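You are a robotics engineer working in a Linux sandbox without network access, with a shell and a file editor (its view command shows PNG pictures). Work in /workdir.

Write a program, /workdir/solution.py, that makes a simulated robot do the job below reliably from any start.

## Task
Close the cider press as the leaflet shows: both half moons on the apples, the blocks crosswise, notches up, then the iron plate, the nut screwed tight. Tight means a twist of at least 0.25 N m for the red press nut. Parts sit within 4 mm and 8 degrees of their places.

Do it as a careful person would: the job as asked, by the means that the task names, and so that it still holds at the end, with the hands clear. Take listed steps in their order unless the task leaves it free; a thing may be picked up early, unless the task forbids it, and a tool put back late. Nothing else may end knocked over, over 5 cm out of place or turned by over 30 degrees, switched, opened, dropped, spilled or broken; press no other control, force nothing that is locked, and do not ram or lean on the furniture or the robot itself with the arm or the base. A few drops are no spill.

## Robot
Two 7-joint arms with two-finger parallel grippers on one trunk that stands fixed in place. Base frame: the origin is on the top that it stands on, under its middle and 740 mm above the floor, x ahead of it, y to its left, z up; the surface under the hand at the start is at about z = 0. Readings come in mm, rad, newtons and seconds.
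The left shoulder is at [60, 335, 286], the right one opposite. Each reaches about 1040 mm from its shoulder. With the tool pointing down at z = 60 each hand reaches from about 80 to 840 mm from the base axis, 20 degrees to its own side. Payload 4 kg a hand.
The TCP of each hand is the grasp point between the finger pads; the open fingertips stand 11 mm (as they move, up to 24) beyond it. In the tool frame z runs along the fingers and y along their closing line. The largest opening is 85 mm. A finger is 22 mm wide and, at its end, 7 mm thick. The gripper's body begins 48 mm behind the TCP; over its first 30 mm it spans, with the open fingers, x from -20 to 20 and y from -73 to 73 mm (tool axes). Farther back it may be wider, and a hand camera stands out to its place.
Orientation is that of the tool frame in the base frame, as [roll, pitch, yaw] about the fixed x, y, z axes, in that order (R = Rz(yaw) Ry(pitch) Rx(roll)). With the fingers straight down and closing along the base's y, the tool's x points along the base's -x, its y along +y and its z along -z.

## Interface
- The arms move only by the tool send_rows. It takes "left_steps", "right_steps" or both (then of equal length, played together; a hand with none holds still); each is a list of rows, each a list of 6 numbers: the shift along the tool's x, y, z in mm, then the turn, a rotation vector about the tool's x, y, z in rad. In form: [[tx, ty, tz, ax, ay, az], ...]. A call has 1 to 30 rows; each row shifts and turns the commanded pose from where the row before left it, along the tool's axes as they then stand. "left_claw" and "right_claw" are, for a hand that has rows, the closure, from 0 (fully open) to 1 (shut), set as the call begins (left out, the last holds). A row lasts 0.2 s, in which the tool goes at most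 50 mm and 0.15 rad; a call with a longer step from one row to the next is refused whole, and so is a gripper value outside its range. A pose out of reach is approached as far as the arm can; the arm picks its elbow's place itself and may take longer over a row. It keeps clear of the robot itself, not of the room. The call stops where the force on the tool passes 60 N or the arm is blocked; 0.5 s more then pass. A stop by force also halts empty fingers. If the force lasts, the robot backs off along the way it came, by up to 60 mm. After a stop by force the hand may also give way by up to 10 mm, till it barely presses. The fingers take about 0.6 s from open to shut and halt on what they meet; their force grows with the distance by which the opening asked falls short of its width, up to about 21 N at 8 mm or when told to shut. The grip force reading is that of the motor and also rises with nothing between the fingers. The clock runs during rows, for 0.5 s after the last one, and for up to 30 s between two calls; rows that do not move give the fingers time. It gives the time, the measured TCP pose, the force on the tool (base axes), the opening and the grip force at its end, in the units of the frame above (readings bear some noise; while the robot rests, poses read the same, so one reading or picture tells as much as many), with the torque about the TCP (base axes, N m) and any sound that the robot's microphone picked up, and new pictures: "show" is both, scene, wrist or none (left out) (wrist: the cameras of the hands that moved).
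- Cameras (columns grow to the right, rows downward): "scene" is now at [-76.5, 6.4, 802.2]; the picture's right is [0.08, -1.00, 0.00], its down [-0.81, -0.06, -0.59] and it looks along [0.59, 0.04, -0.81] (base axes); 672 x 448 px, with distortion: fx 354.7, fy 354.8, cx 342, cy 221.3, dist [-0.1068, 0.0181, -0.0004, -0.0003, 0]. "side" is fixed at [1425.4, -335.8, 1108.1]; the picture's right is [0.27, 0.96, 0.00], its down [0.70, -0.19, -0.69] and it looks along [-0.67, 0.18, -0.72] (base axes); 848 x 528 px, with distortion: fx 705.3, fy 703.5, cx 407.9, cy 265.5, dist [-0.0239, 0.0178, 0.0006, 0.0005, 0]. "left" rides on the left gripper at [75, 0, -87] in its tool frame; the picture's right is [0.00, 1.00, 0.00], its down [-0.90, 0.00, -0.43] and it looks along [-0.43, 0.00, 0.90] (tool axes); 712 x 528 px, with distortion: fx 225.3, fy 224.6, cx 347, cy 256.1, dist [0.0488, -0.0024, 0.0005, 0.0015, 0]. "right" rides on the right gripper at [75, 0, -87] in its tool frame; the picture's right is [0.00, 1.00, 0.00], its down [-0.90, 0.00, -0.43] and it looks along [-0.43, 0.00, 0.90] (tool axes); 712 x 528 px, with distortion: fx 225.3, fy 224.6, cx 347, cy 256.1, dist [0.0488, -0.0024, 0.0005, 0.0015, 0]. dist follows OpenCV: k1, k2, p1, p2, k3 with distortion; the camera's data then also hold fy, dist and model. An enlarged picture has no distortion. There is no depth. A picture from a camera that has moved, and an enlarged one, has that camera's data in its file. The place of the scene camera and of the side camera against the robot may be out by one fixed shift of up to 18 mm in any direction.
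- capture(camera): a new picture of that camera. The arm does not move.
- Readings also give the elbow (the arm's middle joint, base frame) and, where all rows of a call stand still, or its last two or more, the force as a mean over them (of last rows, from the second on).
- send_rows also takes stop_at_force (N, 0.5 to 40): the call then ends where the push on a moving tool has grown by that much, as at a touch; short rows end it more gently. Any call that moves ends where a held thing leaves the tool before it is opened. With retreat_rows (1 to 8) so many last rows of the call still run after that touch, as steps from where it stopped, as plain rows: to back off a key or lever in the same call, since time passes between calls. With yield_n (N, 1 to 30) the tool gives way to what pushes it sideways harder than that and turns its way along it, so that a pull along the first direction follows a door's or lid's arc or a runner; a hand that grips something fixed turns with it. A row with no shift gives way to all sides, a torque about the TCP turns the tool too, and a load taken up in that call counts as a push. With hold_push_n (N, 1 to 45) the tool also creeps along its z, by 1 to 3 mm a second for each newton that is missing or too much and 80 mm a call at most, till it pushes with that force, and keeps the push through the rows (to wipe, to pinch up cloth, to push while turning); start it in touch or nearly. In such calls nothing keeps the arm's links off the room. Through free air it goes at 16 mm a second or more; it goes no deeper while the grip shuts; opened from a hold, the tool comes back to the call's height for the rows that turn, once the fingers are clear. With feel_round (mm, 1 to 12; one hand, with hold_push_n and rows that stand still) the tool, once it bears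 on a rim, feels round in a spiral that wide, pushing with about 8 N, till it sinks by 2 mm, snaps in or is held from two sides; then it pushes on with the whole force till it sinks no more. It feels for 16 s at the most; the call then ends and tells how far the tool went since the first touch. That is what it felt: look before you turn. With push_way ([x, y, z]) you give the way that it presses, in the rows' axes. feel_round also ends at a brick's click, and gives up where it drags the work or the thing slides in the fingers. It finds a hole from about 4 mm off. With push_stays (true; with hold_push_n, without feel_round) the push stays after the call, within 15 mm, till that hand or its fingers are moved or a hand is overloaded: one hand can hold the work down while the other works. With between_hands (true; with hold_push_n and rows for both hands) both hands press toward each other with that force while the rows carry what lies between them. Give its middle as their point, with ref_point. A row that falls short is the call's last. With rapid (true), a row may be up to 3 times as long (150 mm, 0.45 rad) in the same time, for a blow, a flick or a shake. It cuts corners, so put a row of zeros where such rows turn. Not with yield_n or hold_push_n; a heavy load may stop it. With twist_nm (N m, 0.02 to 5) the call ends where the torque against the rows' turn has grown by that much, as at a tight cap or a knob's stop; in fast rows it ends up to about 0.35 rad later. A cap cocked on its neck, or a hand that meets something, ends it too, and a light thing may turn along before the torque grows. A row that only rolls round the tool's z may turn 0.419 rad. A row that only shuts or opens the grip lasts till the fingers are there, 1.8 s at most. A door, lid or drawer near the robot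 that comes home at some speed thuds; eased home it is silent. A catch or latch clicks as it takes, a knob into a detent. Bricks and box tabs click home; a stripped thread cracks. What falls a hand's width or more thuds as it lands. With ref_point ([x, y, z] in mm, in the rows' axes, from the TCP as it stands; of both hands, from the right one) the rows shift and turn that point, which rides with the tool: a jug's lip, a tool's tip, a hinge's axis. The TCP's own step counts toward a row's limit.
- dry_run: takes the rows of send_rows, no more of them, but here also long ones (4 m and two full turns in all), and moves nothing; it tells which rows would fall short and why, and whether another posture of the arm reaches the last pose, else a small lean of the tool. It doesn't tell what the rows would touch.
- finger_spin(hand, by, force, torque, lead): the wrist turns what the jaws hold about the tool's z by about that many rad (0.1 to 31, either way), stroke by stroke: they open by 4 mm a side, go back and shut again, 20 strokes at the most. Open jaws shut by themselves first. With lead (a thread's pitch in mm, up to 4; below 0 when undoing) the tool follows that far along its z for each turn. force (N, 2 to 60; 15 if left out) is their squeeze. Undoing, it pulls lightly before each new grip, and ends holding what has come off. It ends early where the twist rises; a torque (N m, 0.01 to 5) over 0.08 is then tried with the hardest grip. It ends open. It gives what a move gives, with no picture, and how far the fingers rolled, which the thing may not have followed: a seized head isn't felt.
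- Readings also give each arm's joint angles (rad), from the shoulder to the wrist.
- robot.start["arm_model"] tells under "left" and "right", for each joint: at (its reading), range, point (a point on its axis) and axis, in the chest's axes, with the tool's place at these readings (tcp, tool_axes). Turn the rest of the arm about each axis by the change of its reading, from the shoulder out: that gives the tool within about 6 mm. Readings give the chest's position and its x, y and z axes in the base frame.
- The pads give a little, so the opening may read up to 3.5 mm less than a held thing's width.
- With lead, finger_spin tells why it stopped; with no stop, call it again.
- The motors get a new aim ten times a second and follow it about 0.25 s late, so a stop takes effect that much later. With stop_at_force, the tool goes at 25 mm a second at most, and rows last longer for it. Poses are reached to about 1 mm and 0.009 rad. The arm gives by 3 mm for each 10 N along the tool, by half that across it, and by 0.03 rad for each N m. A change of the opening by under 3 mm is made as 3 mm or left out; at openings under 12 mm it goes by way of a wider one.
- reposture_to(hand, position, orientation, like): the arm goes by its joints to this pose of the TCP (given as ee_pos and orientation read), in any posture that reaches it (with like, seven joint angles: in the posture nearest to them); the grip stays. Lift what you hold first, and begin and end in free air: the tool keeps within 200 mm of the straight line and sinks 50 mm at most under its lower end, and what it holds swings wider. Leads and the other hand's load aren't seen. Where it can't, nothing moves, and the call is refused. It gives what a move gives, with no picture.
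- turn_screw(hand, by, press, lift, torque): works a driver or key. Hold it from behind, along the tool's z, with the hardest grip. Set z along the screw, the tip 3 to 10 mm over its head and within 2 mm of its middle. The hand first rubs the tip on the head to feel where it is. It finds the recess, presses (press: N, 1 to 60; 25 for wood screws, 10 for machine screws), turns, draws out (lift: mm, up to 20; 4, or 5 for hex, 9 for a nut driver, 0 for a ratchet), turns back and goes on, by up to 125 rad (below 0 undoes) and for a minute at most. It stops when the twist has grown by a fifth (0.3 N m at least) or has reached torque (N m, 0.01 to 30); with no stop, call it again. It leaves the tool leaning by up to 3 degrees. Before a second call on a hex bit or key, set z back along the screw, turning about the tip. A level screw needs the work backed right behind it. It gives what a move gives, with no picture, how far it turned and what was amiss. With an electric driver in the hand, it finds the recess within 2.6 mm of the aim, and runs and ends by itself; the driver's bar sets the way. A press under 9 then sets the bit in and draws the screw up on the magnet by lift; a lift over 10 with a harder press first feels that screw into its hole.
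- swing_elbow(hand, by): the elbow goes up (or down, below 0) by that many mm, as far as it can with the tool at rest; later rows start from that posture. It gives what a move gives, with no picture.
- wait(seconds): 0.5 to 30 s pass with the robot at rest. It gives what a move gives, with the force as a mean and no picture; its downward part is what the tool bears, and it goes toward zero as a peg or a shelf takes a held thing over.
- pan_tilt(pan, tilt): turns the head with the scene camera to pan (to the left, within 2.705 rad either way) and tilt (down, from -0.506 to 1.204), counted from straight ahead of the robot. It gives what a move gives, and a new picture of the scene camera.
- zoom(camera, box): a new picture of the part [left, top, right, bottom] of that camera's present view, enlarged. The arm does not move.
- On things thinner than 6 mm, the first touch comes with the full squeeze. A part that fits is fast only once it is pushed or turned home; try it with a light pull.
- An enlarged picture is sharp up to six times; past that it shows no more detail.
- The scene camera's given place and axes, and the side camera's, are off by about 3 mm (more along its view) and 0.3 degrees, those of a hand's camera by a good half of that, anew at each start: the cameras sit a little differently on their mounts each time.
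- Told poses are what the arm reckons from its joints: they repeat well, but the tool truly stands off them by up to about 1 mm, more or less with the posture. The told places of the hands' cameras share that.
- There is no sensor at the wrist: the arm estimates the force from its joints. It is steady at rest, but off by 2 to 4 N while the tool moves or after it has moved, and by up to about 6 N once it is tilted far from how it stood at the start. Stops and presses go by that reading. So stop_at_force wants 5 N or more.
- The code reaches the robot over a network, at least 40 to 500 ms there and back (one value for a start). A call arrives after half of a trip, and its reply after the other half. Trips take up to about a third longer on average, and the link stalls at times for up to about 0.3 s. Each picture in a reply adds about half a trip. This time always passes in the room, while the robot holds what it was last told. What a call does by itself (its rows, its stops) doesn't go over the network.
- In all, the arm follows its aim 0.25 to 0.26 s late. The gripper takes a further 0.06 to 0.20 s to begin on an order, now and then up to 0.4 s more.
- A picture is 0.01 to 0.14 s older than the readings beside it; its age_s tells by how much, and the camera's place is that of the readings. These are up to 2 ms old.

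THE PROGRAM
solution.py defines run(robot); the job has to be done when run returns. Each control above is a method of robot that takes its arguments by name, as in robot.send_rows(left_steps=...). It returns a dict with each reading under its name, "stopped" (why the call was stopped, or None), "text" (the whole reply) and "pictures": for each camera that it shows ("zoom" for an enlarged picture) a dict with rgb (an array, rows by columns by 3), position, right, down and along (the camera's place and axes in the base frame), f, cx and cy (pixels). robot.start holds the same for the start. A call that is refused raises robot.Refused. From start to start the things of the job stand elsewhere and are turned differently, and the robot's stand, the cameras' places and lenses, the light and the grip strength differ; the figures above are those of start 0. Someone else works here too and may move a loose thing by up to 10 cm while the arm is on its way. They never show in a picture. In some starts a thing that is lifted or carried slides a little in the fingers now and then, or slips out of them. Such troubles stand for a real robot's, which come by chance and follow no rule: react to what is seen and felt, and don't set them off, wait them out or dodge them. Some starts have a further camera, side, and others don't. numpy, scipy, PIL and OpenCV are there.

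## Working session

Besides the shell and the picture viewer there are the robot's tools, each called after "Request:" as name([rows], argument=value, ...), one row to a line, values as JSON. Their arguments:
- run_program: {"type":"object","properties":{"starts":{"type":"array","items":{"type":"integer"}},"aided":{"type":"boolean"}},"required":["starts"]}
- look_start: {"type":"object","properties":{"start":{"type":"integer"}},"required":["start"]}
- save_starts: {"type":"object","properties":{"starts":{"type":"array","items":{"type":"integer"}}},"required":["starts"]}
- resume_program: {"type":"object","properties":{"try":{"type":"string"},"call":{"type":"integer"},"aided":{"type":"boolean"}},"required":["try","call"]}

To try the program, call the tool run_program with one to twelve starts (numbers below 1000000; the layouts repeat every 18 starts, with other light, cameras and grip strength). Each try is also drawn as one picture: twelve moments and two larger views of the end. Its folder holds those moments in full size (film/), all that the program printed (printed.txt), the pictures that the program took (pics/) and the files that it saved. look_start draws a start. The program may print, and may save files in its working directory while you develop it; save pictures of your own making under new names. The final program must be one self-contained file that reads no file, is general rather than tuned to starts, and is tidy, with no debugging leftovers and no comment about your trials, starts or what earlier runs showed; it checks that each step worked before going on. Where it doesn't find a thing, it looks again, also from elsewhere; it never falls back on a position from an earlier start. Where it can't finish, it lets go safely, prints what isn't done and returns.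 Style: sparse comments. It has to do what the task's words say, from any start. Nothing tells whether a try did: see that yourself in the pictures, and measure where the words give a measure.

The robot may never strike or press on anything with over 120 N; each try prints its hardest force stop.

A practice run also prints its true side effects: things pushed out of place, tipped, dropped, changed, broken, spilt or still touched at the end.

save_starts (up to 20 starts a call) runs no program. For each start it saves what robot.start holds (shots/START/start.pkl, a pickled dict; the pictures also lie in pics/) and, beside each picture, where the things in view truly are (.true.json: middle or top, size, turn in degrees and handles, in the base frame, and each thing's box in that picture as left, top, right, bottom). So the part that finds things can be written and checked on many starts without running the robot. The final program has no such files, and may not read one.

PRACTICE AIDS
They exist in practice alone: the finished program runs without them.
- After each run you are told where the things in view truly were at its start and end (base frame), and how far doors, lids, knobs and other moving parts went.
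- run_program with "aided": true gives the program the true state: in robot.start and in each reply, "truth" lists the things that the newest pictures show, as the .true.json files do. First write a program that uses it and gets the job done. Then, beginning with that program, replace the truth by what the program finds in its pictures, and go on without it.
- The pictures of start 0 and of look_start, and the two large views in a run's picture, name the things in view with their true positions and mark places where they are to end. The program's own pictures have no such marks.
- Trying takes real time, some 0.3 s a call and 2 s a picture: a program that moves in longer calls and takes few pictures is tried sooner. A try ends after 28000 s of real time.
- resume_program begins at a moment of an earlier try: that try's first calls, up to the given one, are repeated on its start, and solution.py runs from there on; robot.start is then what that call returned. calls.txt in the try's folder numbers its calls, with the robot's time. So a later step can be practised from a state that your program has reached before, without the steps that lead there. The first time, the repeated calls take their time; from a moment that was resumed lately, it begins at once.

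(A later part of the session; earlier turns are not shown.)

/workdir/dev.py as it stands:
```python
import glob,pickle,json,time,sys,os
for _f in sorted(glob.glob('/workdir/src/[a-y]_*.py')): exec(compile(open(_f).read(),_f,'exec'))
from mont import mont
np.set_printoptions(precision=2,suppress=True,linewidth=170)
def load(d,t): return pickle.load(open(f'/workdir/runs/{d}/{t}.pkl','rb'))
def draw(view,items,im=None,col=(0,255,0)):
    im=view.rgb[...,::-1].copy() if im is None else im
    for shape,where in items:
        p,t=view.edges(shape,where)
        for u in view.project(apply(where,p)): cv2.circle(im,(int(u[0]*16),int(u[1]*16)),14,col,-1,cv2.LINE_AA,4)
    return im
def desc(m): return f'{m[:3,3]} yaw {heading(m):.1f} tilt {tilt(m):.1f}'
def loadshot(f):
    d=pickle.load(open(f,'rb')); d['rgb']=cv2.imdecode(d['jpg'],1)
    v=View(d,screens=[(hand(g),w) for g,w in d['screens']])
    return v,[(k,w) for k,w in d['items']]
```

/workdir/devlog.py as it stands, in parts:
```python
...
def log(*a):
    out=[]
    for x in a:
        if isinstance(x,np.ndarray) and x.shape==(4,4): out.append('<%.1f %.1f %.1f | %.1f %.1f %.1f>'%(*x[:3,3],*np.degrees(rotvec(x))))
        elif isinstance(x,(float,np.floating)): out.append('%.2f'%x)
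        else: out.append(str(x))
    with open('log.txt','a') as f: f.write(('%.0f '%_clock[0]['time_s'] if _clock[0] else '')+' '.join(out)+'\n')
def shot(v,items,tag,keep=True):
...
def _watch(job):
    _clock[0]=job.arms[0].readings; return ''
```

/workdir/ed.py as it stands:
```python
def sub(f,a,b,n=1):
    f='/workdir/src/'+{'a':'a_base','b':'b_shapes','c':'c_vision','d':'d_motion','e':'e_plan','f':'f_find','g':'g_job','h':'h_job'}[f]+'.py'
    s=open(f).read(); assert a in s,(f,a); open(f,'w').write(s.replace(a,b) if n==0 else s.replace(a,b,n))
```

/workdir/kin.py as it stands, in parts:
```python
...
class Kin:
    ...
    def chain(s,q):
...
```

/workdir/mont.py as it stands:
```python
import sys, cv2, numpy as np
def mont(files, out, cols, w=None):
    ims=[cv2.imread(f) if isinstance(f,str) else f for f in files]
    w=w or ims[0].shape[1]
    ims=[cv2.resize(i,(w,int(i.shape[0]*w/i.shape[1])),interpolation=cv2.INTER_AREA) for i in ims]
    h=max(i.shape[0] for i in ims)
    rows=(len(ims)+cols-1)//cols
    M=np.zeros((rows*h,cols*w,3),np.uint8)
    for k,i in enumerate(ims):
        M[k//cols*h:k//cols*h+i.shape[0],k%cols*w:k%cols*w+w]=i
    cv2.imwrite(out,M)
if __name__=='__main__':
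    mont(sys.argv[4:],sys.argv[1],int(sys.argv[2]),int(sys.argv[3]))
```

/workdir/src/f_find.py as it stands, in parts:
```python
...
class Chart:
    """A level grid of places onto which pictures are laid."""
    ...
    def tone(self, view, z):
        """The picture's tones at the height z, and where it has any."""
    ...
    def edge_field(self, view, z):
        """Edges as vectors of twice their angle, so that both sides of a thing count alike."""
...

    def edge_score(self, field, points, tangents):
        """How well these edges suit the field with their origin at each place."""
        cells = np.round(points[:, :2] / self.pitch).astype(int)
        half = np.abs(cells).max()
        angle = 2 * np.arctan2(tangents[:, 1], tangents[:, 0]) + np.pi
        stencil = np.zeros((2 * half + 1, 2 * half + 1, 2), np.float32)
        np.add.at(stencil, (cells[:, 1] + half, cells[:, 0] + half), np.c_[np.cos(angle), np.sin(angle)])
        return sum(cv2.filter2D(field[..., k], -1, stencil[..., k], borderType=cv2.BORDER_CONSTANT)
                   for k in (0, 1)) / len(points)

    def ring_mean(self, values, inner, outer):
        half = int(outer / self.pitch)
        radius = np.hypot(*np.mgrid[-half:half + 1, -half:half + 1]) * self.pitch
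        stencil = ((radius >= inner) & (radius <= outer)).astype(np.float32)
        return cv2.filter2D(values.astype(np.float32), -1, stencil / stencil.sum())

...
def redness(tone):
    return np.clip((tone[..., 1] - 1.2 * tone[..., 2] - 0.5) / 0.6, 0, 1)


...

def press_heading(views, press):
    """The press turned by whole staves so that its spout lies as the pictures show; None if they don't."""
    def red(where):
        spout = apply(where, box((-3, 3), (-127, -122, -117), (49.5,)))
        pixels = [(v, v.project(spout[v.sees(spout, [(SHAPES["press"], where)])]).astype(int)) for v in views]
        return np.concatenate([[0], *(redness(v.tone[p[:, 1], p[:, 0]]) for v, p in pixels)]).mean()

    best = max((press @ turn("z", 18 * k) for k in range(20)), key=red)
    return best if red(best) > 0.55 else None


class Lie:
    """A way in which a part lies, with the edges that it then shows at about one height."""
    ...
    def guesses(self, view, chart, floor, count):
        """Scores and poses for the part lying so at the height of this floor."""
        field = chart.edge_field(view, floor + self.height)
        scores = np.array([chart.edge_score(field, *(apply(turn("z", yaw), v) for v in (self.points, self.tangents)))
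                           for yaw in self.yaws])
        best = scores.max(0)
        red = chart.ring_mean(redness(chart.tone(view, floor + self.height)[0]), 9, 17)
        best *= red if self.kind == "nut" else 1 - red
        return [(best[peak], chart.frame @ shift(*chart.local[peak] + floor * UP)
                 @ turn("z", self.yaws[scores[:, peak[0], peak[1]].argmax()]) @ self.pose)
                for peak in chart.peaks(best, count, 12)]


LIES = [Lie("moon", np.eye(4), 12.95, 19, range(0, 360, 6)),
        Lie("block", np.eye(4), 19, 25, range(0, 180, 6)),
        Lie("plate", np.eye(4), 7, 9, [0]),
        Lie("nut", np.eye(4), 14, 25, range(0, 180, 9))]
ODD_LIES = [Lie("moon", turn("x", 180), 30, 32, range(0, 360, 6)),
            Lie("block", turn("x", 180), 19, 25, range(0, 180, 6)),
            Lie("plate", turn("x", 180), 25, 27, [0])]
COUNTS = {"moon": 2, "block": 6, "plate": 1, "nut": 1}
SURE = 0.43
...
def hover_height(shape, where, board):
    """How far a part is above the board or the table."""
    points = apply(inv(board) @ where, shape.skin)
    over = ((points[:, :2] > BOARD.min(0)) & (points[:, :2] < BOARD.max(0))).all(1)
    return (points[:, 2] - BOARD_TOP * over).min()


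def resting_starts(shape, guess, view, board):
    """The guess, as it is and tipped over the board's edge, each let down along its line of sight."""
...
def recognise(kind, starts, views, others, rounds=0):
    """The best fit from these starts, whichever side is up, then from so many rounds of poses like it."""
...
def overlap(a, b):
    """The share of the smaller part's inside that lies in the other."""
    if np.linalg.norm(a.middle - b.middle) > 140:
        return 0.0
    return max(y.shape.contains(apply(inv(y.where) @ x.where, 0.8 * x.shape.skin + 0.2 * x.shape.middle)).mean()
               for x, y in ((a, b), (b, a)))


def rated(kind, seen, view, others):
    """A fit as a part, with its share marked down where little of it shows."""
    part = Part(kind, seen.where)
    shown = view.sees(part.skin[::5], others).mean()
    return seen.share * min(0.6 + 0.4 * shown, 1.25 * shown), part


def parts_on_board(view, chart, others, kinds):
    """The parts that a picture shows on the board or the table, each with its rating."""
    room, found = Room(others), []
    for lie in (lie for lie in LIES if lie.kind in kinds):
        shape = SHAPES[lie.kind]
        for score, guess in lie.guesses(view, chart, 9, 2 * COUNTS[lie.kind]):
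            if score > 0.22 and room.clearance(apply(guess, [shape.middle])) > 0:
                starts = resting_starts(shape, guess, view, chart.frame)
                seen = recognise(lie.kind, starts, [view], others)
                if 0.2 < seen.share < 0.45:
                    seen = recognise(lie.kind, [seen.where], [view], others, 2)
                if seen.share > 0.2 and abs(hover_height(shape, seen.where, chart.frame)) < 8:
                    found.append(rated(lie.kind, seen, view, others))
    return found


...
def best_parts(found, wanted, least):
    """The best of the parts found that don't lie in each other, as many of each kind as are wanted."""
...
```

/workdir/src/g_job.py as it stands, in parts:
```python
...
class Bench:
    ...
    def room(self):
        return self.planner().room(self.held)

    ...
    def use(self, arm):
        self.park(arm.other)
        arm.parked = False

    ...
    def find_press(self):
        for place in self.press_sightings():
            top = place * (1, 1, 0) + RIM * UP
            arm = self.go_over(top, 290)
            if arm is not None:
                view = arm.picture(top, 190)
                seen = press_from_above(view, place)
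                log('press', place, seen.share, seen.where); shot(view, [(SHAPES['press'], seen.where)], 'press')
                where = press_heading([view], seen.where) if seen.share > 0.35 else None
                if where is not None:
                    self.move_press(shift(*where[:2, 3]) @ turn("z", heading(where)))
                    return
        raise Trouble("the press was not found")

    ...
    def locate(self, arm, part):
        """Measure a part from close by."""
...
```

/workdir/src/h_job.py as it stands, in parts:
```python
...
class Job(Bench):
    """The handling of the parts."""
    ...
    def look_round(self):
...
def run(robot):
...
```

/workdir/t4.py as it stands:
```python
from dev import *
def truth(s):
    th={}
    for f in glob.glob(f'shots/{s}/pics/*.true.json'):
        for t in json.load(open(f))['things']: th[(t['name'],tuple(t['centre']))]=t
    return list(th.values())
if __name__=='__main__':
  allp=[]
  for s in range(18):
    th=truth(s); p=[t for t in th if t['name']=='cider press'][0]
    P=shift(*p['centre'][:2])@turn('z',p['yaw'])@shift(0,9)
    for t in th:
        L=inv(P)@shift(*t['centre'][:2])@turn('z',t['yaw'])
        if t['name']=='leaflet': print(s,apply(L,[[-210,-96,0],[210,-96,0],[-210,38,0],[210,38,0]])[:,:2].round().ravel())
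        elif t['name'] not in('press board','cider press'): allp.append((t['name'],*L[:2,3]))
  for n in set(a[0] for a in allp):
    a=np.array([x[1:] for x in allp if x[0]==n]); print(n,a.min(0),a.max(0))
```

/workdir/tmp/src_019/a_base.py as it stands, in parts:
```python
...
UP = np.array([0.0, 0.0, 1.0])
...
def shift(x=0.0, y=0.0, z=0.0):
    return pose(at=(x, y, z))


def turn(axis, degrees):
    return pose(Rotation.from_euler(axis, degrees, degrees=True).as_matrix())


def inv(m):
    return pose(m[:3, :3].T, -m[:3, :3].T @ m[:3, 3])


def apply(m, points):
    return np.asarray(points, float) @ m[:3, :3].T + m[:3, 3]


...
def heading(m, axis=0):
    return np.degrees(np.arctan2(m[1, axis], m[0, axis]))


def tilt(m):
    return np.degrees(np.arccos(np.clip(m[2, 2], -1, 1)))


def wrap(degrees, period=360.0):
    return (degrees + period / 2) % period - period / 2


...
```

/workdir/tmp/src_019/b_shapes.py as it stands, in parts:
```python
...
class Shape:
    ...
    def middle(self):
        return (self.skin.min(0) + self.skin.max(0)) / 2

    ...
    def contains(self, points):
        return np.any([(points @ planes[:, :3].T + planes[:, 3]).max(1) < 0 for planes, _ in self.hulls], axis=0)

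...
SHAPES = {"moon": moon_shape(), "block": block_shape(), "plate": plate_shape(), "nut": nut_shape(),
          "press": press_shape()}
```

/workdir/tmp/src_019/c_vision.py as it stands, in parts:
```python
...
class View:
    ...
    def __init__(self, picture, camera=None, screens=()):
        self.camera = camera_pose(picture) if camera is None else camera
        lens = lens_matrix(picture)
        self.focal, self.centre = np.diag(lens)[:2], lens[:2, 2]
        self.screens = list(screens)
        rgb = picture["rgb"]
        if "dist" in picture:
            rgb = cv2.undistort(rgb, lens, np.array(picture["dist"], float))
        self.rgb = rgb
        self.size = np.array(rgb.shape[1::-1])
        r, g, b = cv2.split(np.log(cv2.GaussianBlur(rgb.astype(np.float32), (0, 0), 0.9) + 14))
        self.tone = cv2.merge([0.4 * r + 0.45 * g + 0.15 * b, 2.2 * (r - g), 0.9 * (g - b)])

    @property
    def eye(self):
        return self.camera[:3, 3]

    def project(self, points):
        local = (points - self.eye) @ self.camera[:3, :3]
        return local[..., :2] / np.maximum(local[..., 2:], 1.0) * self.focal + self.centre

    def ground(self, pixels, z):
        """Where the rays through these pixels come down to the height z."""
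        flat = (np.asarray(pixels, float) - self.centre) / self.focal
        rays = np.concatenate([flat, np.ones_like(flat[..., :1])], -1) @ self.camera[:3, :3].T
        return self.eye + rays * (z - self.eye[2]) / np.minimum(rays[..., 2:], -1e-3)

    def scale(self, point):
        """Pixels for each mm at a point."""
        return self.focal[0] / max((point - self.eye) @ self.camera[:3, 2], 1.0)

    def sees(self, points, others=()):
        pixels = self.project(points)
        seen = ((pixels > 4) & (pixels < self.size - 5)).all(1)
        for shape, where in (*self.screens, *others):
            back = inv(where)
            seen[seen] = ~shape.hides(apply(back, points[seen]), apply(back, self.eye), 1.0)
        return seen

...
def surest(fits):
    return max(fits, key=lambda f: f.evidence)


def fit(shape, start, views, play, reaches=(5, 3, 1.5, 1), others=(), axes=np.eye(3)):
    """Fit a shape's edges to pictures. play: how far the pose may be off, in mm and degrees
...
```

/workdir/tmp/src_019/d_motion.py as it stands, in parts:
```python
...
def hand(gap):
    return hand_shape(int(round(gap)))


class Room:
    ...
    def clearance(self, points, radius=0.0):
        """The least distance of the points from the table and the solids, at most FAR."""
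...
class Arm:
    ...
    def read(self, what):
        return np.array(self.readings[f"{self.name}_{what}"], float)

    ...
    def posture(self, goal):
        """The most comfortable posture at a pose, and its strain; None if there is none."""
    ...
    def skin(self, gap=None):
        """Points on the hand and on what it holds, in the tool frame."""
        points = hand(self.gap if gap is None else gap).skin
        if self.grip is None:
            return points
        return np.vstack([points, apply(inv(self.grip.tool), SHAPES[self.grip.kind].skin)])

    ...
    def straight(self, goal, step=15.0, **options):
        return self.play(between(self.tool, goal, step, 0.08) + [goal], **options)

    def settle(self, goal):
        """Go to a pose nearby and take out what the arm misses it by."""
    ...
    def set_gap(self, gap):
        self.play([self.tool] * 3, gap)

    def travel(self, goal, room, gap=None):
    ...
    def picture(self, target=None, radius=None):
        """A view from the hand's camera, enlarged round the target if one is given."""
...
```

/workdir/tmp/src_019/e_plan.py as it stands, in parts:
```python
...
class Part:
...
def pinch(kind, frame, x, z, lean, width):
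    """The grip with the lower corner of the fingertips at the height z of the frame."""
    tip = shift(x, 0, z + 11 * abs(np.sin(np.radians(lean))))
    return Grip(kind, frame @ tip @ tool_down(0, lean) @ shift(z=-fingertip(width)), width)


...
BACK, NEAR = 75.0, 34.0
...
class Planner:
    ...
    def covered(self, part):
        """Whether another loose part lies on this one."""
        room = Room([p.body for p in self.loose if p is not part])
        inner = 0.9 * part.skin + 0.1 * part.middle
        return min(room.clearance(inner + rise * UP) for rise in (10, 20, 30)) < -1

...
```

View /workdir/tmp/a.png

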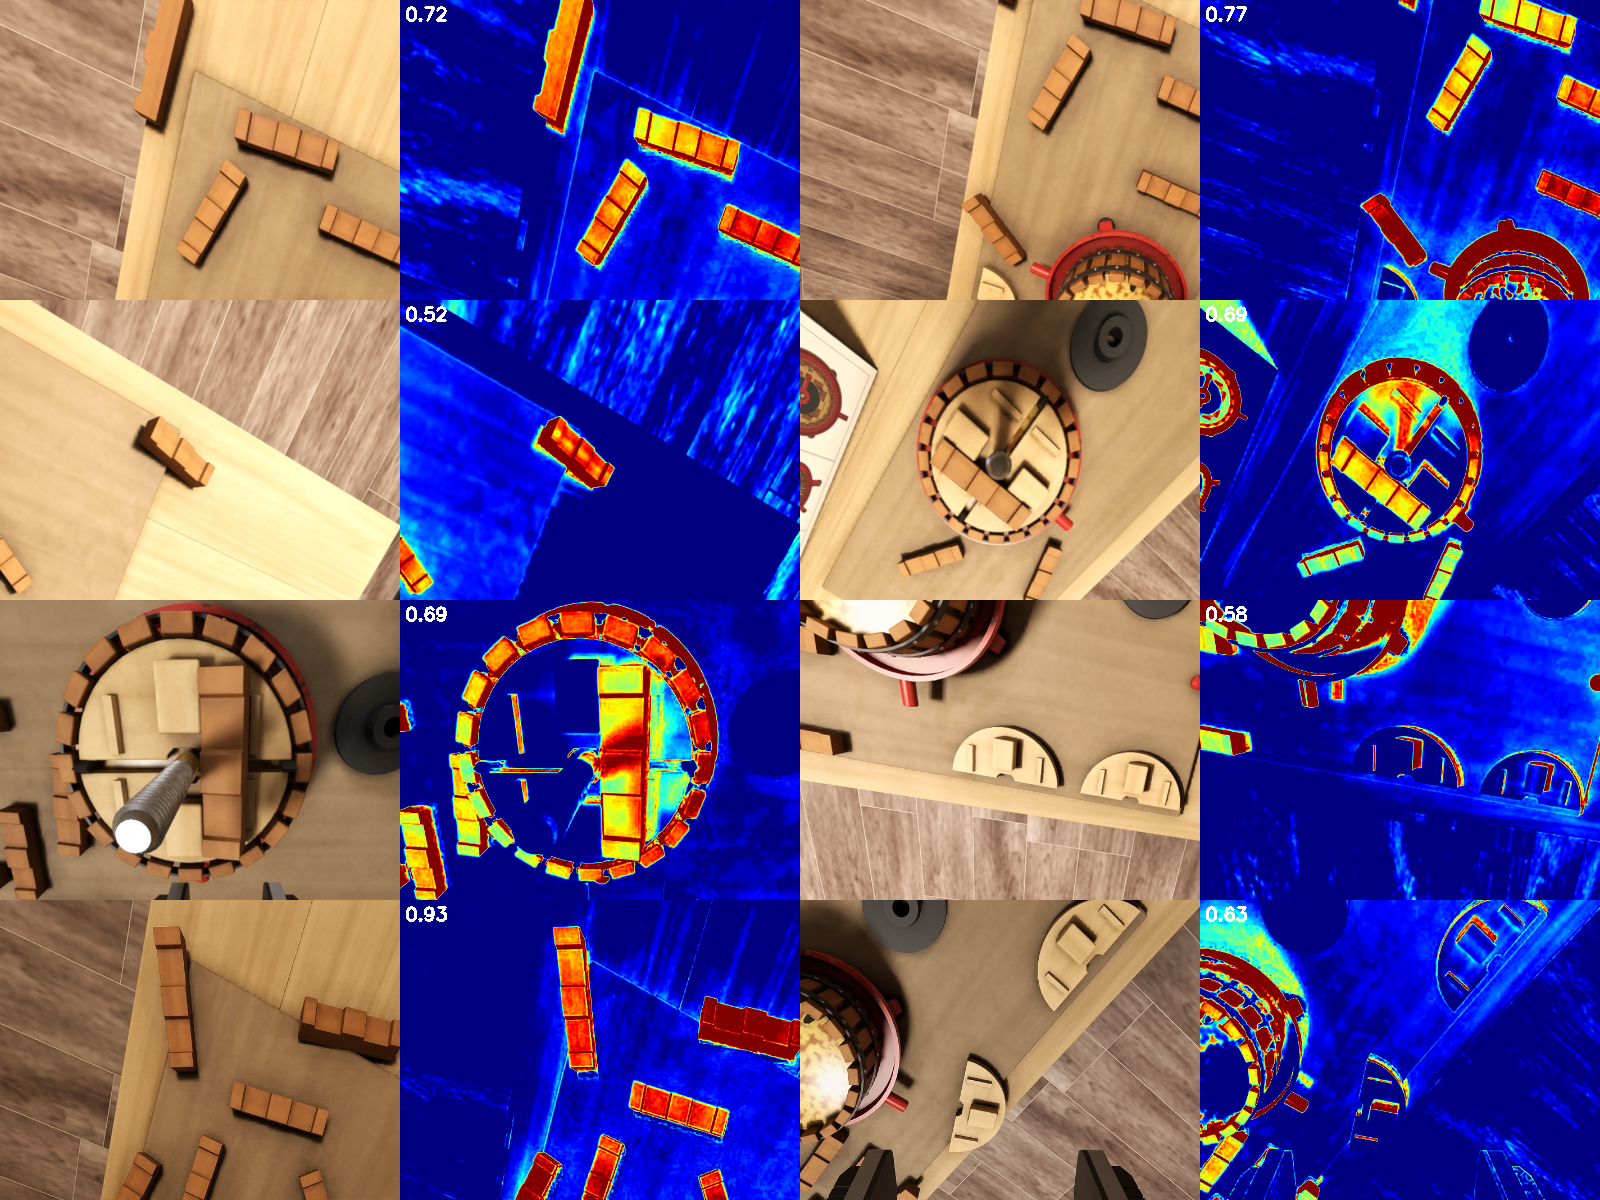

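```bash
cd /workdir && cat > tmp/d1.py <<'E'
from dev import *
import glob
v,its=loadshot('runs/020_start10/s006_tile.pkl')
print(len(its))
_,it=loadshot(sorted(glob.glob('runs/020_start10/s*_placed.pkl'))[0]); P=it[1][1]
others=[(SHAPES['press'],P)]
s=SHAPES['block']
chart=Chart(P,(-345-180,-345+180),(-185-180,-185+180),2.0)
items=[]
for score,g in LIES[1].guesses(v,chart,9,12):
        st=resting_starts(s,g,v,P)
        r=recognise('block',st,[v],others); r2=recognise('block',[r.where],[v],others,3)
        print(round(score,2),desc(g),len(st),'->',round(r.share,2),round(r.evidence),desc(r.where),'->',round(r2.share,2),round(r2.evidence),desc(r2.where), round(hover_height(s,r2.where,P),1))
        items.append((s,r.where))
T=shift(670,-122,12)@turn('z',86)
for roll in (90,270):
    r=fit(s,T@turn('x',roll),[v],(2,2,2,1,1,2),(3,2,1.5,1)); print(r.share,r.evidence,desc(r.where))
print(v.eye)
E
./py tmp/d1.py
```

```text
4
0.45 [ 530.71 -101.64   20.96] yaw -174.1 tilt 0.0 5 -> 0.59 79 [ 528.23 -100.79   25.11] yaw -174.9 tilt 4.0 -> 0.6 80 [ 528.17 -100.64   26.05] yaw -174.9 tilt 4.2 -1.7
0.41 [584.83  -9.71  20.96] yaw -108.1 tilt 0.0 3 -> 0.59 73 [583.46 -11.39  24.9 ] yaw -106.5 tilt 4.0 -> 0.6 74 [583.39 -11.39  25.32] yaw -106.5 tilt 4.1 -2.4
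0.31 [576.8  -35.7   20.96] yaw -108.1 tilt 0.0 3 -> 0.3 9 [577.73 -36.91  27.49] yaw -105.6 tilt 12.3 -> 0.56 71 [582.47 -11.91  29.83] yaw -107.0 tilt 7.3 -0.7
0.3 [ 504.71 -103.61   20.96] yaw -174.1 tilt 0.0 5 -> 0.06 10 [ 502.98 -103.29   23.63] yaw -174.1 tilt 88.3 -> 0.59 77 [ 528.2  -100.79   25.11] yaw -175.0 tilt 4.7 -3.1
0.29 [554.71 -99.67  20.96] yaw -174.1 tilt 0.0 5 -> 0.25 2 [554.51 -98.    23.9 ] yaw -174.4 tilt 2.1 -> 0.6 79 [ 528.2  -100.71   25.63] yaw -174.9 tilt 4.1 -2.0
0.27 [590.86  12.28  20.96] yaw -108.1 tilt 0.0 3 -> 0.24 2 [592.69  13.    26.14] yaw -106.3 tilt 14.8 -> 0.6 74 [583.3  -11.38  25.92] yaw -106.5 tilt 4.1 -1.9
0.21 [ 478.7  -107.57   20.96] yaw -174.1 tilt 0.0 5 -> 0.31 13 [ 477.68 -105.92   25.11] yaw -173.9 tilt 1.9 -> 0.31 13 [ 477.67 -105.76   25.99] yaw -173.9 tilt 2.0 0.2
0.2 [568.76 -61.69  20.96] yaw -108.1 tilt 0.0 3 -> 0.32 9 [569.3  -60.46  25.31] yaw -106.1 tilt 0.7 -> 0.33 11 [569.18 -60.43  26.53] yaw -105.9 tilt 0.7 1.9
0.2 [598.9   36.27  20.96] yaw -108.1 tilt 0.0 3 -> 0.17 -7 [597.32  36.77  23.68] yaw -106.0 tilt 1.0 -> 0.31 9 [596.53  38.04  30.66] yaw -105.9 tilt 0.7 6.4
0.2 [578.72 -95.71  20.96] yaw -174.1 tilt 0.0 5 -> 0.19 -8 [577.85 -95.88  24.12] yaw -174.5 tilt 2.0 -> 0.58 79 [ 527.99 -100.28   28.24] yaw -175.0 tilt 4.7 0.0
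0.19 [592.72 -95.73  20.96] yaw -174.1 tilt 0.0 5 -> 0.2 -5 [593.17 -94.66  23.58] yaw -175.1 tilt 178.8 -> 0.5 30 [ 529.28 -100.7    22.88] yaw -173.7 tilt 177.1 -3.7
0.18 [ 506.67 -129.61   20.96] yaw 95.9 tilt 0.0 7 -> 0.14 -34 [ 505.02 -129.93   24.13] yaw 96.1 tilt 1.8 -> 0.16 -10 [ 506.45 -148.16    8.72] yaw 96.2 tilt 170.1 -24.2
0.5375250603534495 45.58114155540116 [ 667.61 -121.91   11.25] yaw 86.2 tilt 89.6
0.08583945729803347 -31.867871775406556 [ 670.7  -122.09   12.28] yaw 85.7 tilt 90.0
[491.41 -13.24 488.67]
```

```bash
cd /workdir && cat > tmp/bench.py <<'E'
from dev import *
import glob
from t4 import truth
from multiprocessing import Pool
NAMES={'oak block':'block','half moon plate':'moon','iron pressure plate':'plate','red press nut':'nut'}
def one(run):
    cv2.setNumThreads(1)
    s=int(run.split('start')[1]); th=[(NAMES[t['name']],np.array(t['centre'],float)) for t in truth(s) if t['name'] in NAMES]
    _,it=loadshot(sorted(glob.glob(run+'/s*_placed.pkl'))[0]); P=it[1][1]; P=shift(*P[:2,3])@turn('z',heading(P))
    others=[(SHAPES['press'],P)]; found=[]; t0=time.time()
    for f in sorted(glob.glob(run+'/s*_tile.pkl'))[:8]:
        v,_=loadshot(f)
        c=apply(inv(P),v.ground(v.size/2,20))
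        cx=min((-345,-115,115,345),key=lambda x:abs(x-c[0])); cy=min((-185,45),key=lambda y:abs(y-c[1]))
        found+=parts_on_board(v,Chart(P,(cx-180,cx+180),(cy-180,cy+180),2.0),others,list(COUNTS))
    parts=best_parts(found,COUNTS,SURE)
    miss=[(k,c.round().tolist(),[round(float(r),2) for r,p in found if p.kind==k and np.linalg.norm((p.middle-c)[:2])<15]) for k,c in th if not any(p.kind==k and np.linalg.norm((p.middle-c)[:2])<12 for p in parts)]
    false=[(p.kind,round(float(r),2),p.middle.round().tolist()) for r,p in found if r>0.36 and all(overlap(p,q)<0.1 or q is p for q in parts) and not any(p.kind==k and np.linalg.norm((p.middle-c)[:2])<30 for k,c in th)]
    low=min(r for r,p in found if p in parts and p.kind=='block')
    return f'{run[5:]} {time.time()-t0:.0f}s n={len(parts)}/{len(th)} low {low:.2f} tilts {[round(tilt(p.where)) for p in parts if p.kind=="block"]} MISS {miss} FALSE {false}'
if __name__=='__main__':
    runs=sorted(glob.glob('runs/019_*')+glob.glob('runs/020_*'))
    with Pool(int(os.cpu_count())) as p:
        for r in p.imap(one,runs): print(r)
E
nproc; time ./py tmp/bench.py
```

```text
2
019_start0 32s n=10/10 low 0.58 tilts [2, 5, 4, 2, 1, 2] MISS [] FALSE []
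019_start4 26s n=8/10 low 0.54 tilts [6, 2, 17, 2, 1] MISS [('moon', [456.0, 251.0, 25.0], [0.28]), ('block', [902.0, -195.0, 21.0], [])] FALSE [('block', 0.37, [477.0, 278.0, 24.0])]
019_start5 23s n=10/10 low 0.50 tilts [17, 5, 0, 15, 1, 159] MISS [('block', [607.0, -80.0, 23.0], [0.46])] FALSE [('block', 0.5, [684.0, 602.0, 22.0]), ('block', 0.45, [692.0, 92.0, 14.0])]
019_start6 30s n=9/10 low 0.51 tilts [7, 2, 2, 16, 2] MISS [('block', [882.0, -164.0, 12.0], [])] FALSE []
019_start7 25s n=9/10 low 0.47 tilts [9, 4, 4, 3, 1] MISS [('block', [791.0, -92.0, 20.0], [])] FALSE []
019_start8 30s n=9/10 low 0.44 tilts [4, 5, 16, 4, 2] MISS [('block', [659.0, -178.0, 24.0], [])] FALSE []
020_start1 30s n=10/10 low 0.48 tilts [5, 2, 2, 5, 2, 15] MISS [] FALSE []
020_start10 25s n=8/10 low 0.58 tilts [3, 3, 4, 4, 1] MISS [('block', [670.0, -122.0, 12.0], []), ('nut', [390.0, 533.0, 24.0], [0.43])] FALSE [('block', 0.43, [685.0, 39.0, 14.0])]
020_start11 35s n=10/10 low 0.53 tilts [3, 5, 4, 5, 3, 4] MISS [] FALSE []
020_start12 30s n=9/10 low 0.54 tilts [3, 3, 1, 2, 3] MISS [('block', [716.0, 91.0, 12.0], [])] FALSE []
020_start13 27s n=10/10 low 0.48 tilts [7, 3, 7, 2, 2, 0] MISS [] FALSE []
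020_start14 44s n=10/10 low 0.48 tilts [2, 3, 4, 2, 1, 3] MISS [] FALSE []
020_start15 36s n=10/10 low 0.45 tilts [159, 7, 4, 9, 3, 3] MISS [] FALSE []
020_start16 38s n=8/10 low 0.56 tilts [4, 3, 14, 2, 2] MISS [('block', [818.0, -95.0, 12.0], []), ('nut', [176.0, 192.0, 18.0], [0.43])] FALSE []
020_start17 44s n=10/10 low 0.50 tilts [4, 2, 2, 2, 1, 1] MISS [] FALSE [('block', 0.38, [472.0, 288.0, 15.0])]
020_start2 28s n=10/10 low 0.60 tilts [2, 7, 1, 1, 21, 11] MISS [] FALSE []
020_start3 34s n=10/10 low 0.52 tilts [5, 3, 9, 4, 3, 3] MISS [] FALSE []
020_start9 36s n=10/10 low 0.58 tilts [2, 1, 3, 2, 4, 1] MISS [] FALSE []
real	4m53.280s
user	9m26.972s
sys	0m0.416s
```

```bash
cd /workdir && cat > tmp/e2.py <<'E'
from ed import sub
sub('c',"""        self.tone = cv2.merge([0.4 * r + 0.45 * g + 0.15 * b, 2.2 * (r - g), 0.9 * (g - b)])
""","""        self.tone = cv2.merge([0.4 * r + 0.45 * g + 0.15 * b, 2.2 * (r - g), 0.9 * (g - b)])
        self.plain = np.percentile(self.tone[::4, ::4, 1:].sum(2), 40)
""")
sub('c',"""    def scale(self, point):""","""    def oak(self, tone):
        \"\"\"How far tones are browner than the board and the table, from 0 to 1.\"\"\"
        return np.clip((tone[..., 1] + tone[..., 2] - self.plain - 0.12) / 0.16, 0, 1)

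    def tones(self, points, others=()):
        \"\"\"The tones at those of the points that show.\"\"\"
        columns, rows = self.project(points[self.sees(points, others)]).astype(int).T
        return self.tone[rows, columns]

    def scale(self, point):""")
sub('f',"""        pixels = [(v, v.project(spout[v.sees(spout, [(SHAPES["press"], where)])]).astype(int)) for v in views]
        return np.concatenate([[0], *(redness(v.tone[p[:, 1], p[:, 0]]) for v, p in pixels)]).mean()
""","""        return np.append(redness(view.tones(spout, [(SHAPES["press"], where)])), 0).mean()
""")
sub('f',"def press_heading(views, press):","def press_heading(view, press):")
sub('f',"as the pictures show; None if they don't.","as the picture shows; None if it doesn't.")
sub('g',"press_heading([view], seen.where)","press_heading(view, seen.where)")
sub('f',"""    def edge_score(self, field, points, tangents):
        \"\"\"How well these edges suit the field with their origin at each place.\"\"\"
        cells = np.round(points[:, :2] / self.pitch).astype(int)
        half = np.abs(cells).max()
        angle = 2 * np.arctan2(tangents[:, 1], tangents[:, 0]) + np.pi
        stencil = np.zeros((2 * half + 1, 2 * half + 1, 2), np.float32)
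        np.add.at(stencil, (cells[:, 1] + half, cells[:, 0] + half), np.c_[np.cos(angle), np.sin(angle)])
        return sum(cv2.filter2D(field[..., k], -1, stencil[..., k], borderType=cv2.BORDER_CONSTANT)
                   for k in (0, 1)) / len(points)
""","""    def mean_at(self, values, points, weights=1.0):
        \"\"\"The mean of the values at these points, with their origin at each place.\"\"\"
        cells = np.round(points[:, :2] / self.pitch).astype(int)
        half = np.abs(cells).max()
        stencil = np.zeros((2 * half + 1, 2 * half + 1), np.float32)
        np.add.at(stencil, (cells[:, 1] + half, cells[:, 0] + half), weights)
        return cv2.filter2D(values.astype(np.float32), -1, stencil / len(points), borderType=cv2.BORDER_CONSTANT)

    def edge_score(self, field, points, tangents):
        \"\"\"How well these edges suit the field.\"\"\"
        angle = 2 * np.arctan2(tangents[:, 1], tangents[:, 0]) + np.pi
        return self.mean_at(field[..., 0], points, np.cos(angle)) + self.mean_at(field[..., 1], points, np.sin(angle))
""")
sub('f',"""        field = chart.edge_field(view, floor + self.height)
        scores = np.array([chart.edge_score(field, *(apply(turn("z", yaw), v) for v in (self.points, self.tangents)))
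                           for yaw in self.yaws])
        best = scores.max(0)
        red = chart.ring_mean(redness(chart.tone(view, floor + self.height)[0]), 9, 17)
        best *= red if self.kind == "nut" else 1 - red
""","""        field, (tone, inside) = chart.edge_field(view, floor + self.height), chart.tone(view, floor + self.height)
        oak, scores = view.oak(tone) * (1 - redness(tone)) * inside, []
        for yaw in self.yaws:
            points, tangents = (apply(turn("z", yaw), v) for v in (self.points, self.tangents))
            scores.append(chart.edge_score(field, points, tangents))
            if self.kind == "block":
                scores[-1] = (scores[-1] + 0.15) * chart.mean_at(oak, 0.85 * points) ** 2
        scores = np.array(scores)
        red = chart.ring_mean(redness(tone), 9, 17)
        best = scores.max(0) * (red if self.kind == "nut" else 1 - red)
""")
sub('f',"""        Lie("block", np.eye(4), 19, 25, range(0, 180, 6)),
        Lie("plate", np.eye(4), 7""","""        Lie("block", np.eye(4), 19, 25, range(0, 180, 6)),
        Lie("block", turn("x", 180), 19, 25, range(0, 180, 6)),
        Lie("plate", np.eye(4), 7""")
sub('f',"""            Lie("block", turn("x", 180), 19, 25, range(0, 180, 6)),
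            Lie("plate", turn""","""            Lie("block", turn("y", 90), 100, 105, range(0, 90, 10)),
            Lie("plate", turn""")
sub('f',"""    \"\"\"A fit as a part, with its share marked down where little of it shows.\"\"\"
    part = Part(kind, seen.where)
    shown = view.sees(part.skin[::5], others).mean()
    return seen.share * min(0.6 + 0.4 * shown, 1.25 * shown), part
""","""    \"\"\"A fit as a part, with its share marked down where little of it shows or its colour is wrong.\"\"\"
    part = Part(kind, seen.where)
    tones = view.tones(part.core, others)
    shown = len(tones) / len(part.core)
    colour = np.clip(2 * view.oak(tones).sum() / max(len(tones), 1) - 0.6, 0, 1) if kind == "block" else 1
    return seen.share * min(0.6 + 0.4 * shown, 1.25 * shown) * colour, part
""")
sub('e',"""    @property
    def body(self):""","""    @property
    def core(self):
        return 0.85 * self.skin + 0.15 * self.middle

    @property
    def body(self):""")
sub('e',"""        inner = 0.9 * part.skin + 0.1 * part.middle
        return min(room.clearance(inner + rise * UP) for rise in (10, 20, 30)) < -1""","""        return min(room.clearance(part.core + rise * UP) for rise in (10, 20, 30)) < -1""")
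sub('f',"""    return max(y.shape.contains(apply(inv(y.where) @ x.where, 0.8 * x.shape.skin + 0.2 * x.shape.middle)).mean()
               for x, y in ((a, b), (b, a)))""","""    return max(y.shape.contains(apply(inv(y.where), x.core)).mean() for x, y in ((a, b), (b, a)))""")
sub('f',"""            if score > 0.22 and room.clearance(apply(guess, [shape.middle])) > 0:
                starts""","""            taken = any(rating > 0.53 and overlap(part, Part(lie.kind, guess)) > 0.15 for rating, part in found)
            if score > 0.2 and not taken and room.clearance(apply(guess, [shape.middle])) > 0:
                starts""")
sub('f',"""                if 0.2 < seen.share < 0.45:
                    seen = recognise(lie.kind, [seen.where], [view], others, 2)""","""                if 0.12 < seen.share < 0.53:
                    seen = recognise(lie.kind, [seen.where], [view], others, 3)""")
E
./py tmp/e2.py; time ./py tmp/bench.py
```

```text
019_start0 31s n=10/10 low 0.58 tilts [2, 2, 4, 2, 2, 1] MISS [] FALSE []
019_start4 27s n=9/10 low 0.53 tilts [6, 2, 2, 6, 1, 17] MISS [('moon', [456.0, 251.0, 25.0], [0.28])] FALSE []
019_start5 31s n=10/10 low 0.49 tilts [5, 0, 1, 15, 1, 12] MISS [] FALSE [('block', 0.39, [482.0, 623.0, 28.0])]
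019_start6 27s n=10/10 low 0.51 tilts [6, 11, 5, 2, 87, 2] MISS [] FALSE []
019_start7 29s n=10/10 low 0.47 tilts [6, 4, 4, 17, 3, 3] MISS [] FALSE []
019_start8 40s n=9/10 low 0.44 tilts [4, 4, 15, 5, 2] MISS [('block', [659.0, -178.0, 24.0], [0.26, 0.26])] FALSE []
020_start1 27s n=10/10 low 0.49 tilts [5, 2, 2, 3, 2, 15] MISS [] FALSE []
020_start10 23s n=9/10 low 0.51 tilts [3, 4, 5, 4, 1, 161] MISS [('nut', [390.0, 533.0, 24.0], [0.43])] FALSE []
020_start11 27s n=10/10 low 0.54 tilts [3, 5, 5, 5, 10, 2] MISS [] FALSE []
020_start12 25s n=10/10 low 0.54 tilts [88, 3, 3, 3, 2, 2] MISS [] FALSE []
020_start13 27s n=10/10 low 0.47 tilts [7, 3, 7, 6, 3, 0] MISS [] FALSE []
020_start14 46s n=10/10 low 0.44 tilts [2, 3, 2, 3, 3, 4] MISS [] FALSE []
020_start15 29s n=10/10 low 0.45 tilts [159, 7, 4, 5, 6, 3] MISS [] FALSE []
020_start16 20s n=10/10 low 0.54 tilts [3, 5, 13, 2, 1, 87] MISS [] FALSE []
020_start17 40s n=10/10 low 0.45 tilts [4, 3, 2, 2, 1, 4] MISS [] FALSE []
020_start2 14s n=10/10 low 0.60 tilts [6, 2, 4, 1, 1, 21] MISS [] FALSE []
020_start3 42s n=10/10 low 0.52 tilts [5, 3, 4, 14, 3, 3] MISS [] FALSE []
020_start9 26s n=10/10 low 0.58 tilts [2, 1, 3, 4, 2, 1] MISS [] FALSE []
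real	4m28.744s
user	8m48.931s
sys	0m0.181s
```

```bash
cd /workdir && cat > tmp/x1.py <<'E'
def run(robot):
    job = Job(robot)
    log('START', _watch(job))
    job.look_round()
    arm = job.arms[1]
    log('hand', arm.chain.hand, arm.chain.upper, arm.chain.fore)
    part = min(job.loose, key=lambda p: np.linalg.norm(p.middle - (772, -181, 24)))
    job.use(arm)
    for skew, x, z in ((12, 0, -3), (24, 0, -1), (24, -38, 0), (32, 0, 1), (12, -38, 2.5)):
        try:
            flat = shift(*part.middle[:2], 24) @ turn('z', heading(part.where))
            options = []
            for end in (0, 180):
                grip = pinch('block', turn('z', end), x, z, 0, 24)
                for sign in (1, -1):
                    tool = flat @ turn('x', sign * skew) @ grip.tool
                    if tool[0, 2] > 0:
                        options.append((arm.posture(tool)[1], sign, grip))
            _, sign, grip = min(options, key=lambda o: o[0])
            arm.travel(flat @ turn('x', sign * skew) @ grip.tool @ shift(z=-BACK), job.room(), 44)
            with contextlib.suppress(Changed):
                job.locate(arm, part)
            flat = shift(*part.middle[:2], 24) @ turn('z', heading(flat) + wrap(heading(part.where) - heading(flat), 180))
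            tool = flat @ turn('x', sign * skew) @ grip.tool
            log('low', apply(tool, hand(44).skin)[:, 2].min())
            arm.settle(tool @ shift(z=-NEAR))
            log('at', arm.straight(tool, 5, stop_at_force=10))
            arm.set_gap(0)
            log('SKEW', skew, x, z, 'gap', arm.gap, arm.read('contact_force'), inv(tool) @ arm.tool)
            arm.straight(shift(z=30) @ arm.tool, 10)
            v = arm.picture(apply(arm.tool @ inv(grip.tool), (0, 0, 0)), 80)
            seen = surest(fit(part.shape, arm.tool @ inv(grip.tool) @ turn('x', r), [v], (4, 3, 4, 6, 6, 3)) for r in range(-30, 31, 10))
            log('  in hand', seen.share, inv(arm.tool @ inv(grip.tool)) @ seen.where, arm.gap); shot(v, [(part.shape, seen.where)], 'skew')
            arm.straight(tool, 5, stop_at_force=8)
            arm.set_gap(44)
            arm.straight(arm.tool @ shift(z=-BACK))
            part.where = flat
        except Trouble as t:
            log('TROUBLE', t)
E
./mk tmp/x1.py; ./lg 020_start15 | grep -B6 -A1 -e TROUBLE | cut -c1-170;  ./lg 020_start2 | grep -B4 -A2 -e TROUBLE
```

```text
475   locate 0.63 <-0.1 -0.6 -0.6 | 4.1 0.4 -0.9> gap -2.5
485   locate 0.64 <0.2 -0.7 0.3 | -3.7 4.2 0.0> gap -1.5
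495   at None <-0.4 0.0 0.4 | -0.2 0.0 0.5> [-0.4 -0.8 -0.1]
497   shut 23.90 21.4 [-0.8 -0.9  0.8]
500   hold 0.65 <0.4 -0.8 -0.4 | -0.3 -0.6 0.1> gap 23.90
502     travel right 16 row 4 (right hand): the held thing left the tool [274.16  59.97] dq [ 0.1   0.62  0.31 -0.51 -0.03 -0.07 -0.95]
502 TROUBLE the right arm did not arrive: row 4 (right hand): the held thing left the tool
502 LOST block [-212.41  -95.83  141.65]
--
623     lagged [2.97 0.45]
633   locate 0.64 <0.8 -0.3 1.7 | 4.0 -3.0 0.7> gap -1.8
643   locate 0.63 <-0.2 -1.0 -0.2 | -4.1 -0.1 0.1> gap -1.9
653   at None <-0.2 0.0 -0.3 | -0.0 -0.0 0.4> [0.4 1.8 0.9]
654   shut 23.90 21.8 [0.2 1.8 1.1]
657   hold 0.63 <-1.4 -0.4 2.4 | -0.3 3.0 0.1> gap 23.90
657 TROUBLE the left arm finds no clear way
664   hold 0.64 <-0.5 -0.1 0.8 | -0.1 0.8 -0.0> gap 23.90
666   down 0.50 row 4 (left hand): the held thing left the tool <4.2 -0.3 -21.3 | 0.2 -0.1 -0.1> [ 1.4  0.6 -1.6]
666 TROUBLE the block slipped out
666 LOST block [ 140.26 -182.48   67.87]
521   shut 24.30 21.0 [-0.5  0.3 -0.5]
524   hold 0.37 <-0.4 -1.0 1.2 | -0.1 0.1 -0.5> gap 23.90
541   hold 0.66 <-0.1 -1.5 0.3 | -0.3 0.3 0.7> gap 23.90
541   press 0.03 <0.0 0.4 -0.1 | -0.0 0.0 0.0>
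541 TROUBLE the press is not where it was
551   hold 0.63 <0.1 -0.2 -0.1 | -0.1 -0.2 0.1> gap 23.90
558   down 0.50 None <0.1 -0.0 -0.3 | -0.2 -0.0 -0.1> [-0.1  0.7 -0.6]
```

Request:
run_program(starts=[16], aided=true)

```text
start 16: the program ran to its end; ended at 268 s after 121 calls; force stops 0; side effects: none; picture: runs/021_start16/film.png
truly, at the start (base frame, mm): cider press middle [454.0, -45.0, 135.0], turned 133.0 degrees; half moon plate middle [500.0, 141.0, 28.0], turned 133.0 degrees; half moon plate middle [387.0, 263.0, 28.0], turned 133.0 degrees; oak block middle [818.0, -95.0, 12.0], turned 136.0 degrees; oak block middle [609.0, -268.0, 24.0], turned -70.0 degrees; oak block middle [614.0, -107.0, 24.0], turned 133.0 degrees; oak block middle [518.0, -174.0, 24.0], turned -131.0 degrees; oak block middle [772.0, -181.0, 24.0], turned -84.0 degrees; oak block middle [705.0, -206.0, 24.0], turned 133.0 degrees; iron pressure plate middle [340.0, 145.0, 25.0], turned 123.0 degrees; red press nut middle [176.0, 192.0, 18.0], turned 61.0 degrees; leaflet middle [420.0, -440.0, 133.0], turned 126.0 degrees; press board middle [480.0, -21.0, 6.0], turned 133.0 degrees
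truly, at the end (base frame, mm): cider press middle [454.0, -45.0, 135.0], turned 133.0 degrees; half moon plate middle [500.0, 141.0, 28.0], turned 133.0 degrees; half moon plate middle [388.0, 263.0, 28.0], turned 133.0 degrees; oak block middle [818.0, -95.0, 12.0], turned 136.0 degrees; oak block middle [609.0, -268.0, 24.0], turned -70.0 degrees; oak block middle [615.0, -107.0, 24.0], turned 133.0 degrees; oak block middle [518.0, -174.0, 24.0], turned -131.0 degrees; oak block middle [787.0, -180.0, 24.0], turned -82.0 degrees; oak block middle [705.0, -206.0, 24.0], turned 133.0 degrees; iron pressure plate middle [340.0, 145.0, 25.0], turned 123.0 degrees; red press nut middle [176.0, 192.0, 18.0], turned 61.0 degrees; press board middle [480.0, -21.0, 6.0], turned 133.0 degrees; leaflet middle [420.0, -440.0, 133.0], turned 126.0 degrees
```

```bash
cd /workdir && ./lg 021_start16 | grep -A60 survey; ./lg 020_start15 590 660 | head -8; ls runs/020_start2/*nopress.jpg; ./py mont.py tmp/b.png 3 520 runs/020_start2/*nopress.jpg runs/021_start16/*skew.jpg
```

```text
109 survey 0 [('b', 0.63, 2), ('b', 0.63, 3), ('p', 0.63, 1), ('b', 0.63, 3), ('b', 0.62, 4), ('b', 0.58, 2), ('b', 0.56, 87), ('m', 0.55, 1), ('m', 0.51, 1), ('n', 0.49, 21)] rest []
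109 hand 309.50 420.81 314.36
127     lagged [3.01 0.44]
129   locate 0.63 <-1.6 -1.6 0.9 | -1.9 -2.8 -1.1> gap -0.4
129 low 17.27
139 at None
141 SKEW 12 0 -3 gap 24.10 [3.8 0.  0.6] <-0.3 -1.0 -2.6 | 0.5 -0.3 0.1>
144   in hand 0.53 <0.6 0.5 0.2 | 7.3 -0.3 -0.2> 24.10
158   locate 0.60 <1.0 1.8 -0.4 | 0.3 0.3 -0.3> gap -0.7
158 low 13.49
166 at None
168 SKEW 24 0 -1 gap 25.20 [ 2.9 -2.5  6.2] <0.8 4.0 -4.6 | -0.3 0.2 -0.2>
171   in hand 0.62 <0.4 -0.4 -3.2 | -6.8 -0.2 -0.3> 24.80
187   locate 0.64 <0.5 4.3 -0.6 | 0.6 -0.2 -0.3> gap -1.0
187 low 14.40
198 at None
199 SKEW 24 -38 0 gap 24.80 [2.8 0.2 6. ] <-1.1 -4.1 -4.2 | 0.2 -0.2 -0.1>
203   in hand 0.61 <0.0 -1.1 -1.5 | -6.2 -1.2 -0.1> 24.80
219   locate 0.60 <0.0 5.3 -0.7 | 0.3 0.0 1.5> gap -0.8
219 low 11.59
227 at None
228 SKEW 32 0 1 gap 26.40 [ 3.8 -0.5  7.4] <-0.3 3.7 -3.8 | -0.1 -0.3 0.3>
232   in hand 0.62 <-0.5 -1.6 -2.7 | -17.3 1.1 -0.2> 25.60
247   locate 0.64 <-1.1 3.9 -0.2 | 0.1 -0.9 -0.3> gap -1.1
247 low 22.65
256 at None
258 SKEW 12 -38 2.50 gap 25.60 [ 2.6 -1.2  1.8] <-0.4 -0.5 -0.8 | -0.1 0.1 0.2>
261   in hand 0.61 <0.2 -1.2 -0.4 | -10.6 -0.9 0.5> 25.20
591   shut 23.90 22.1 [-0.1 -1.1 -0.9]
593   hold 0.57 <0.3 -1.0 1.0 | -0.2 0.0 0.4> gap 23.90
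602   hold 0.49 <0.5 -0.2 1.4 | -0.0 -2.0 0.1> gap 23.90
606   hold 0.59 <0.5 0.2 0.1 | -0.0 -1.8 -0.3> gap 23.90
612   down 0.50 None <0.1 0.2 -1.1 | 0.0 0.4 0.1> [-1.7 -2.2  1.2]
617   PLACED 0.56 <0.3 0.4 -0.0 | 0.0 0.3 0.3>
617 BLOCK left True cost 2.46 area 316 [749.08 -81.07  23.02] tilt 2 lean 16/15
623     lagged [2.97 0.45]
runs/020_start2/s056_nopress.jpg
```

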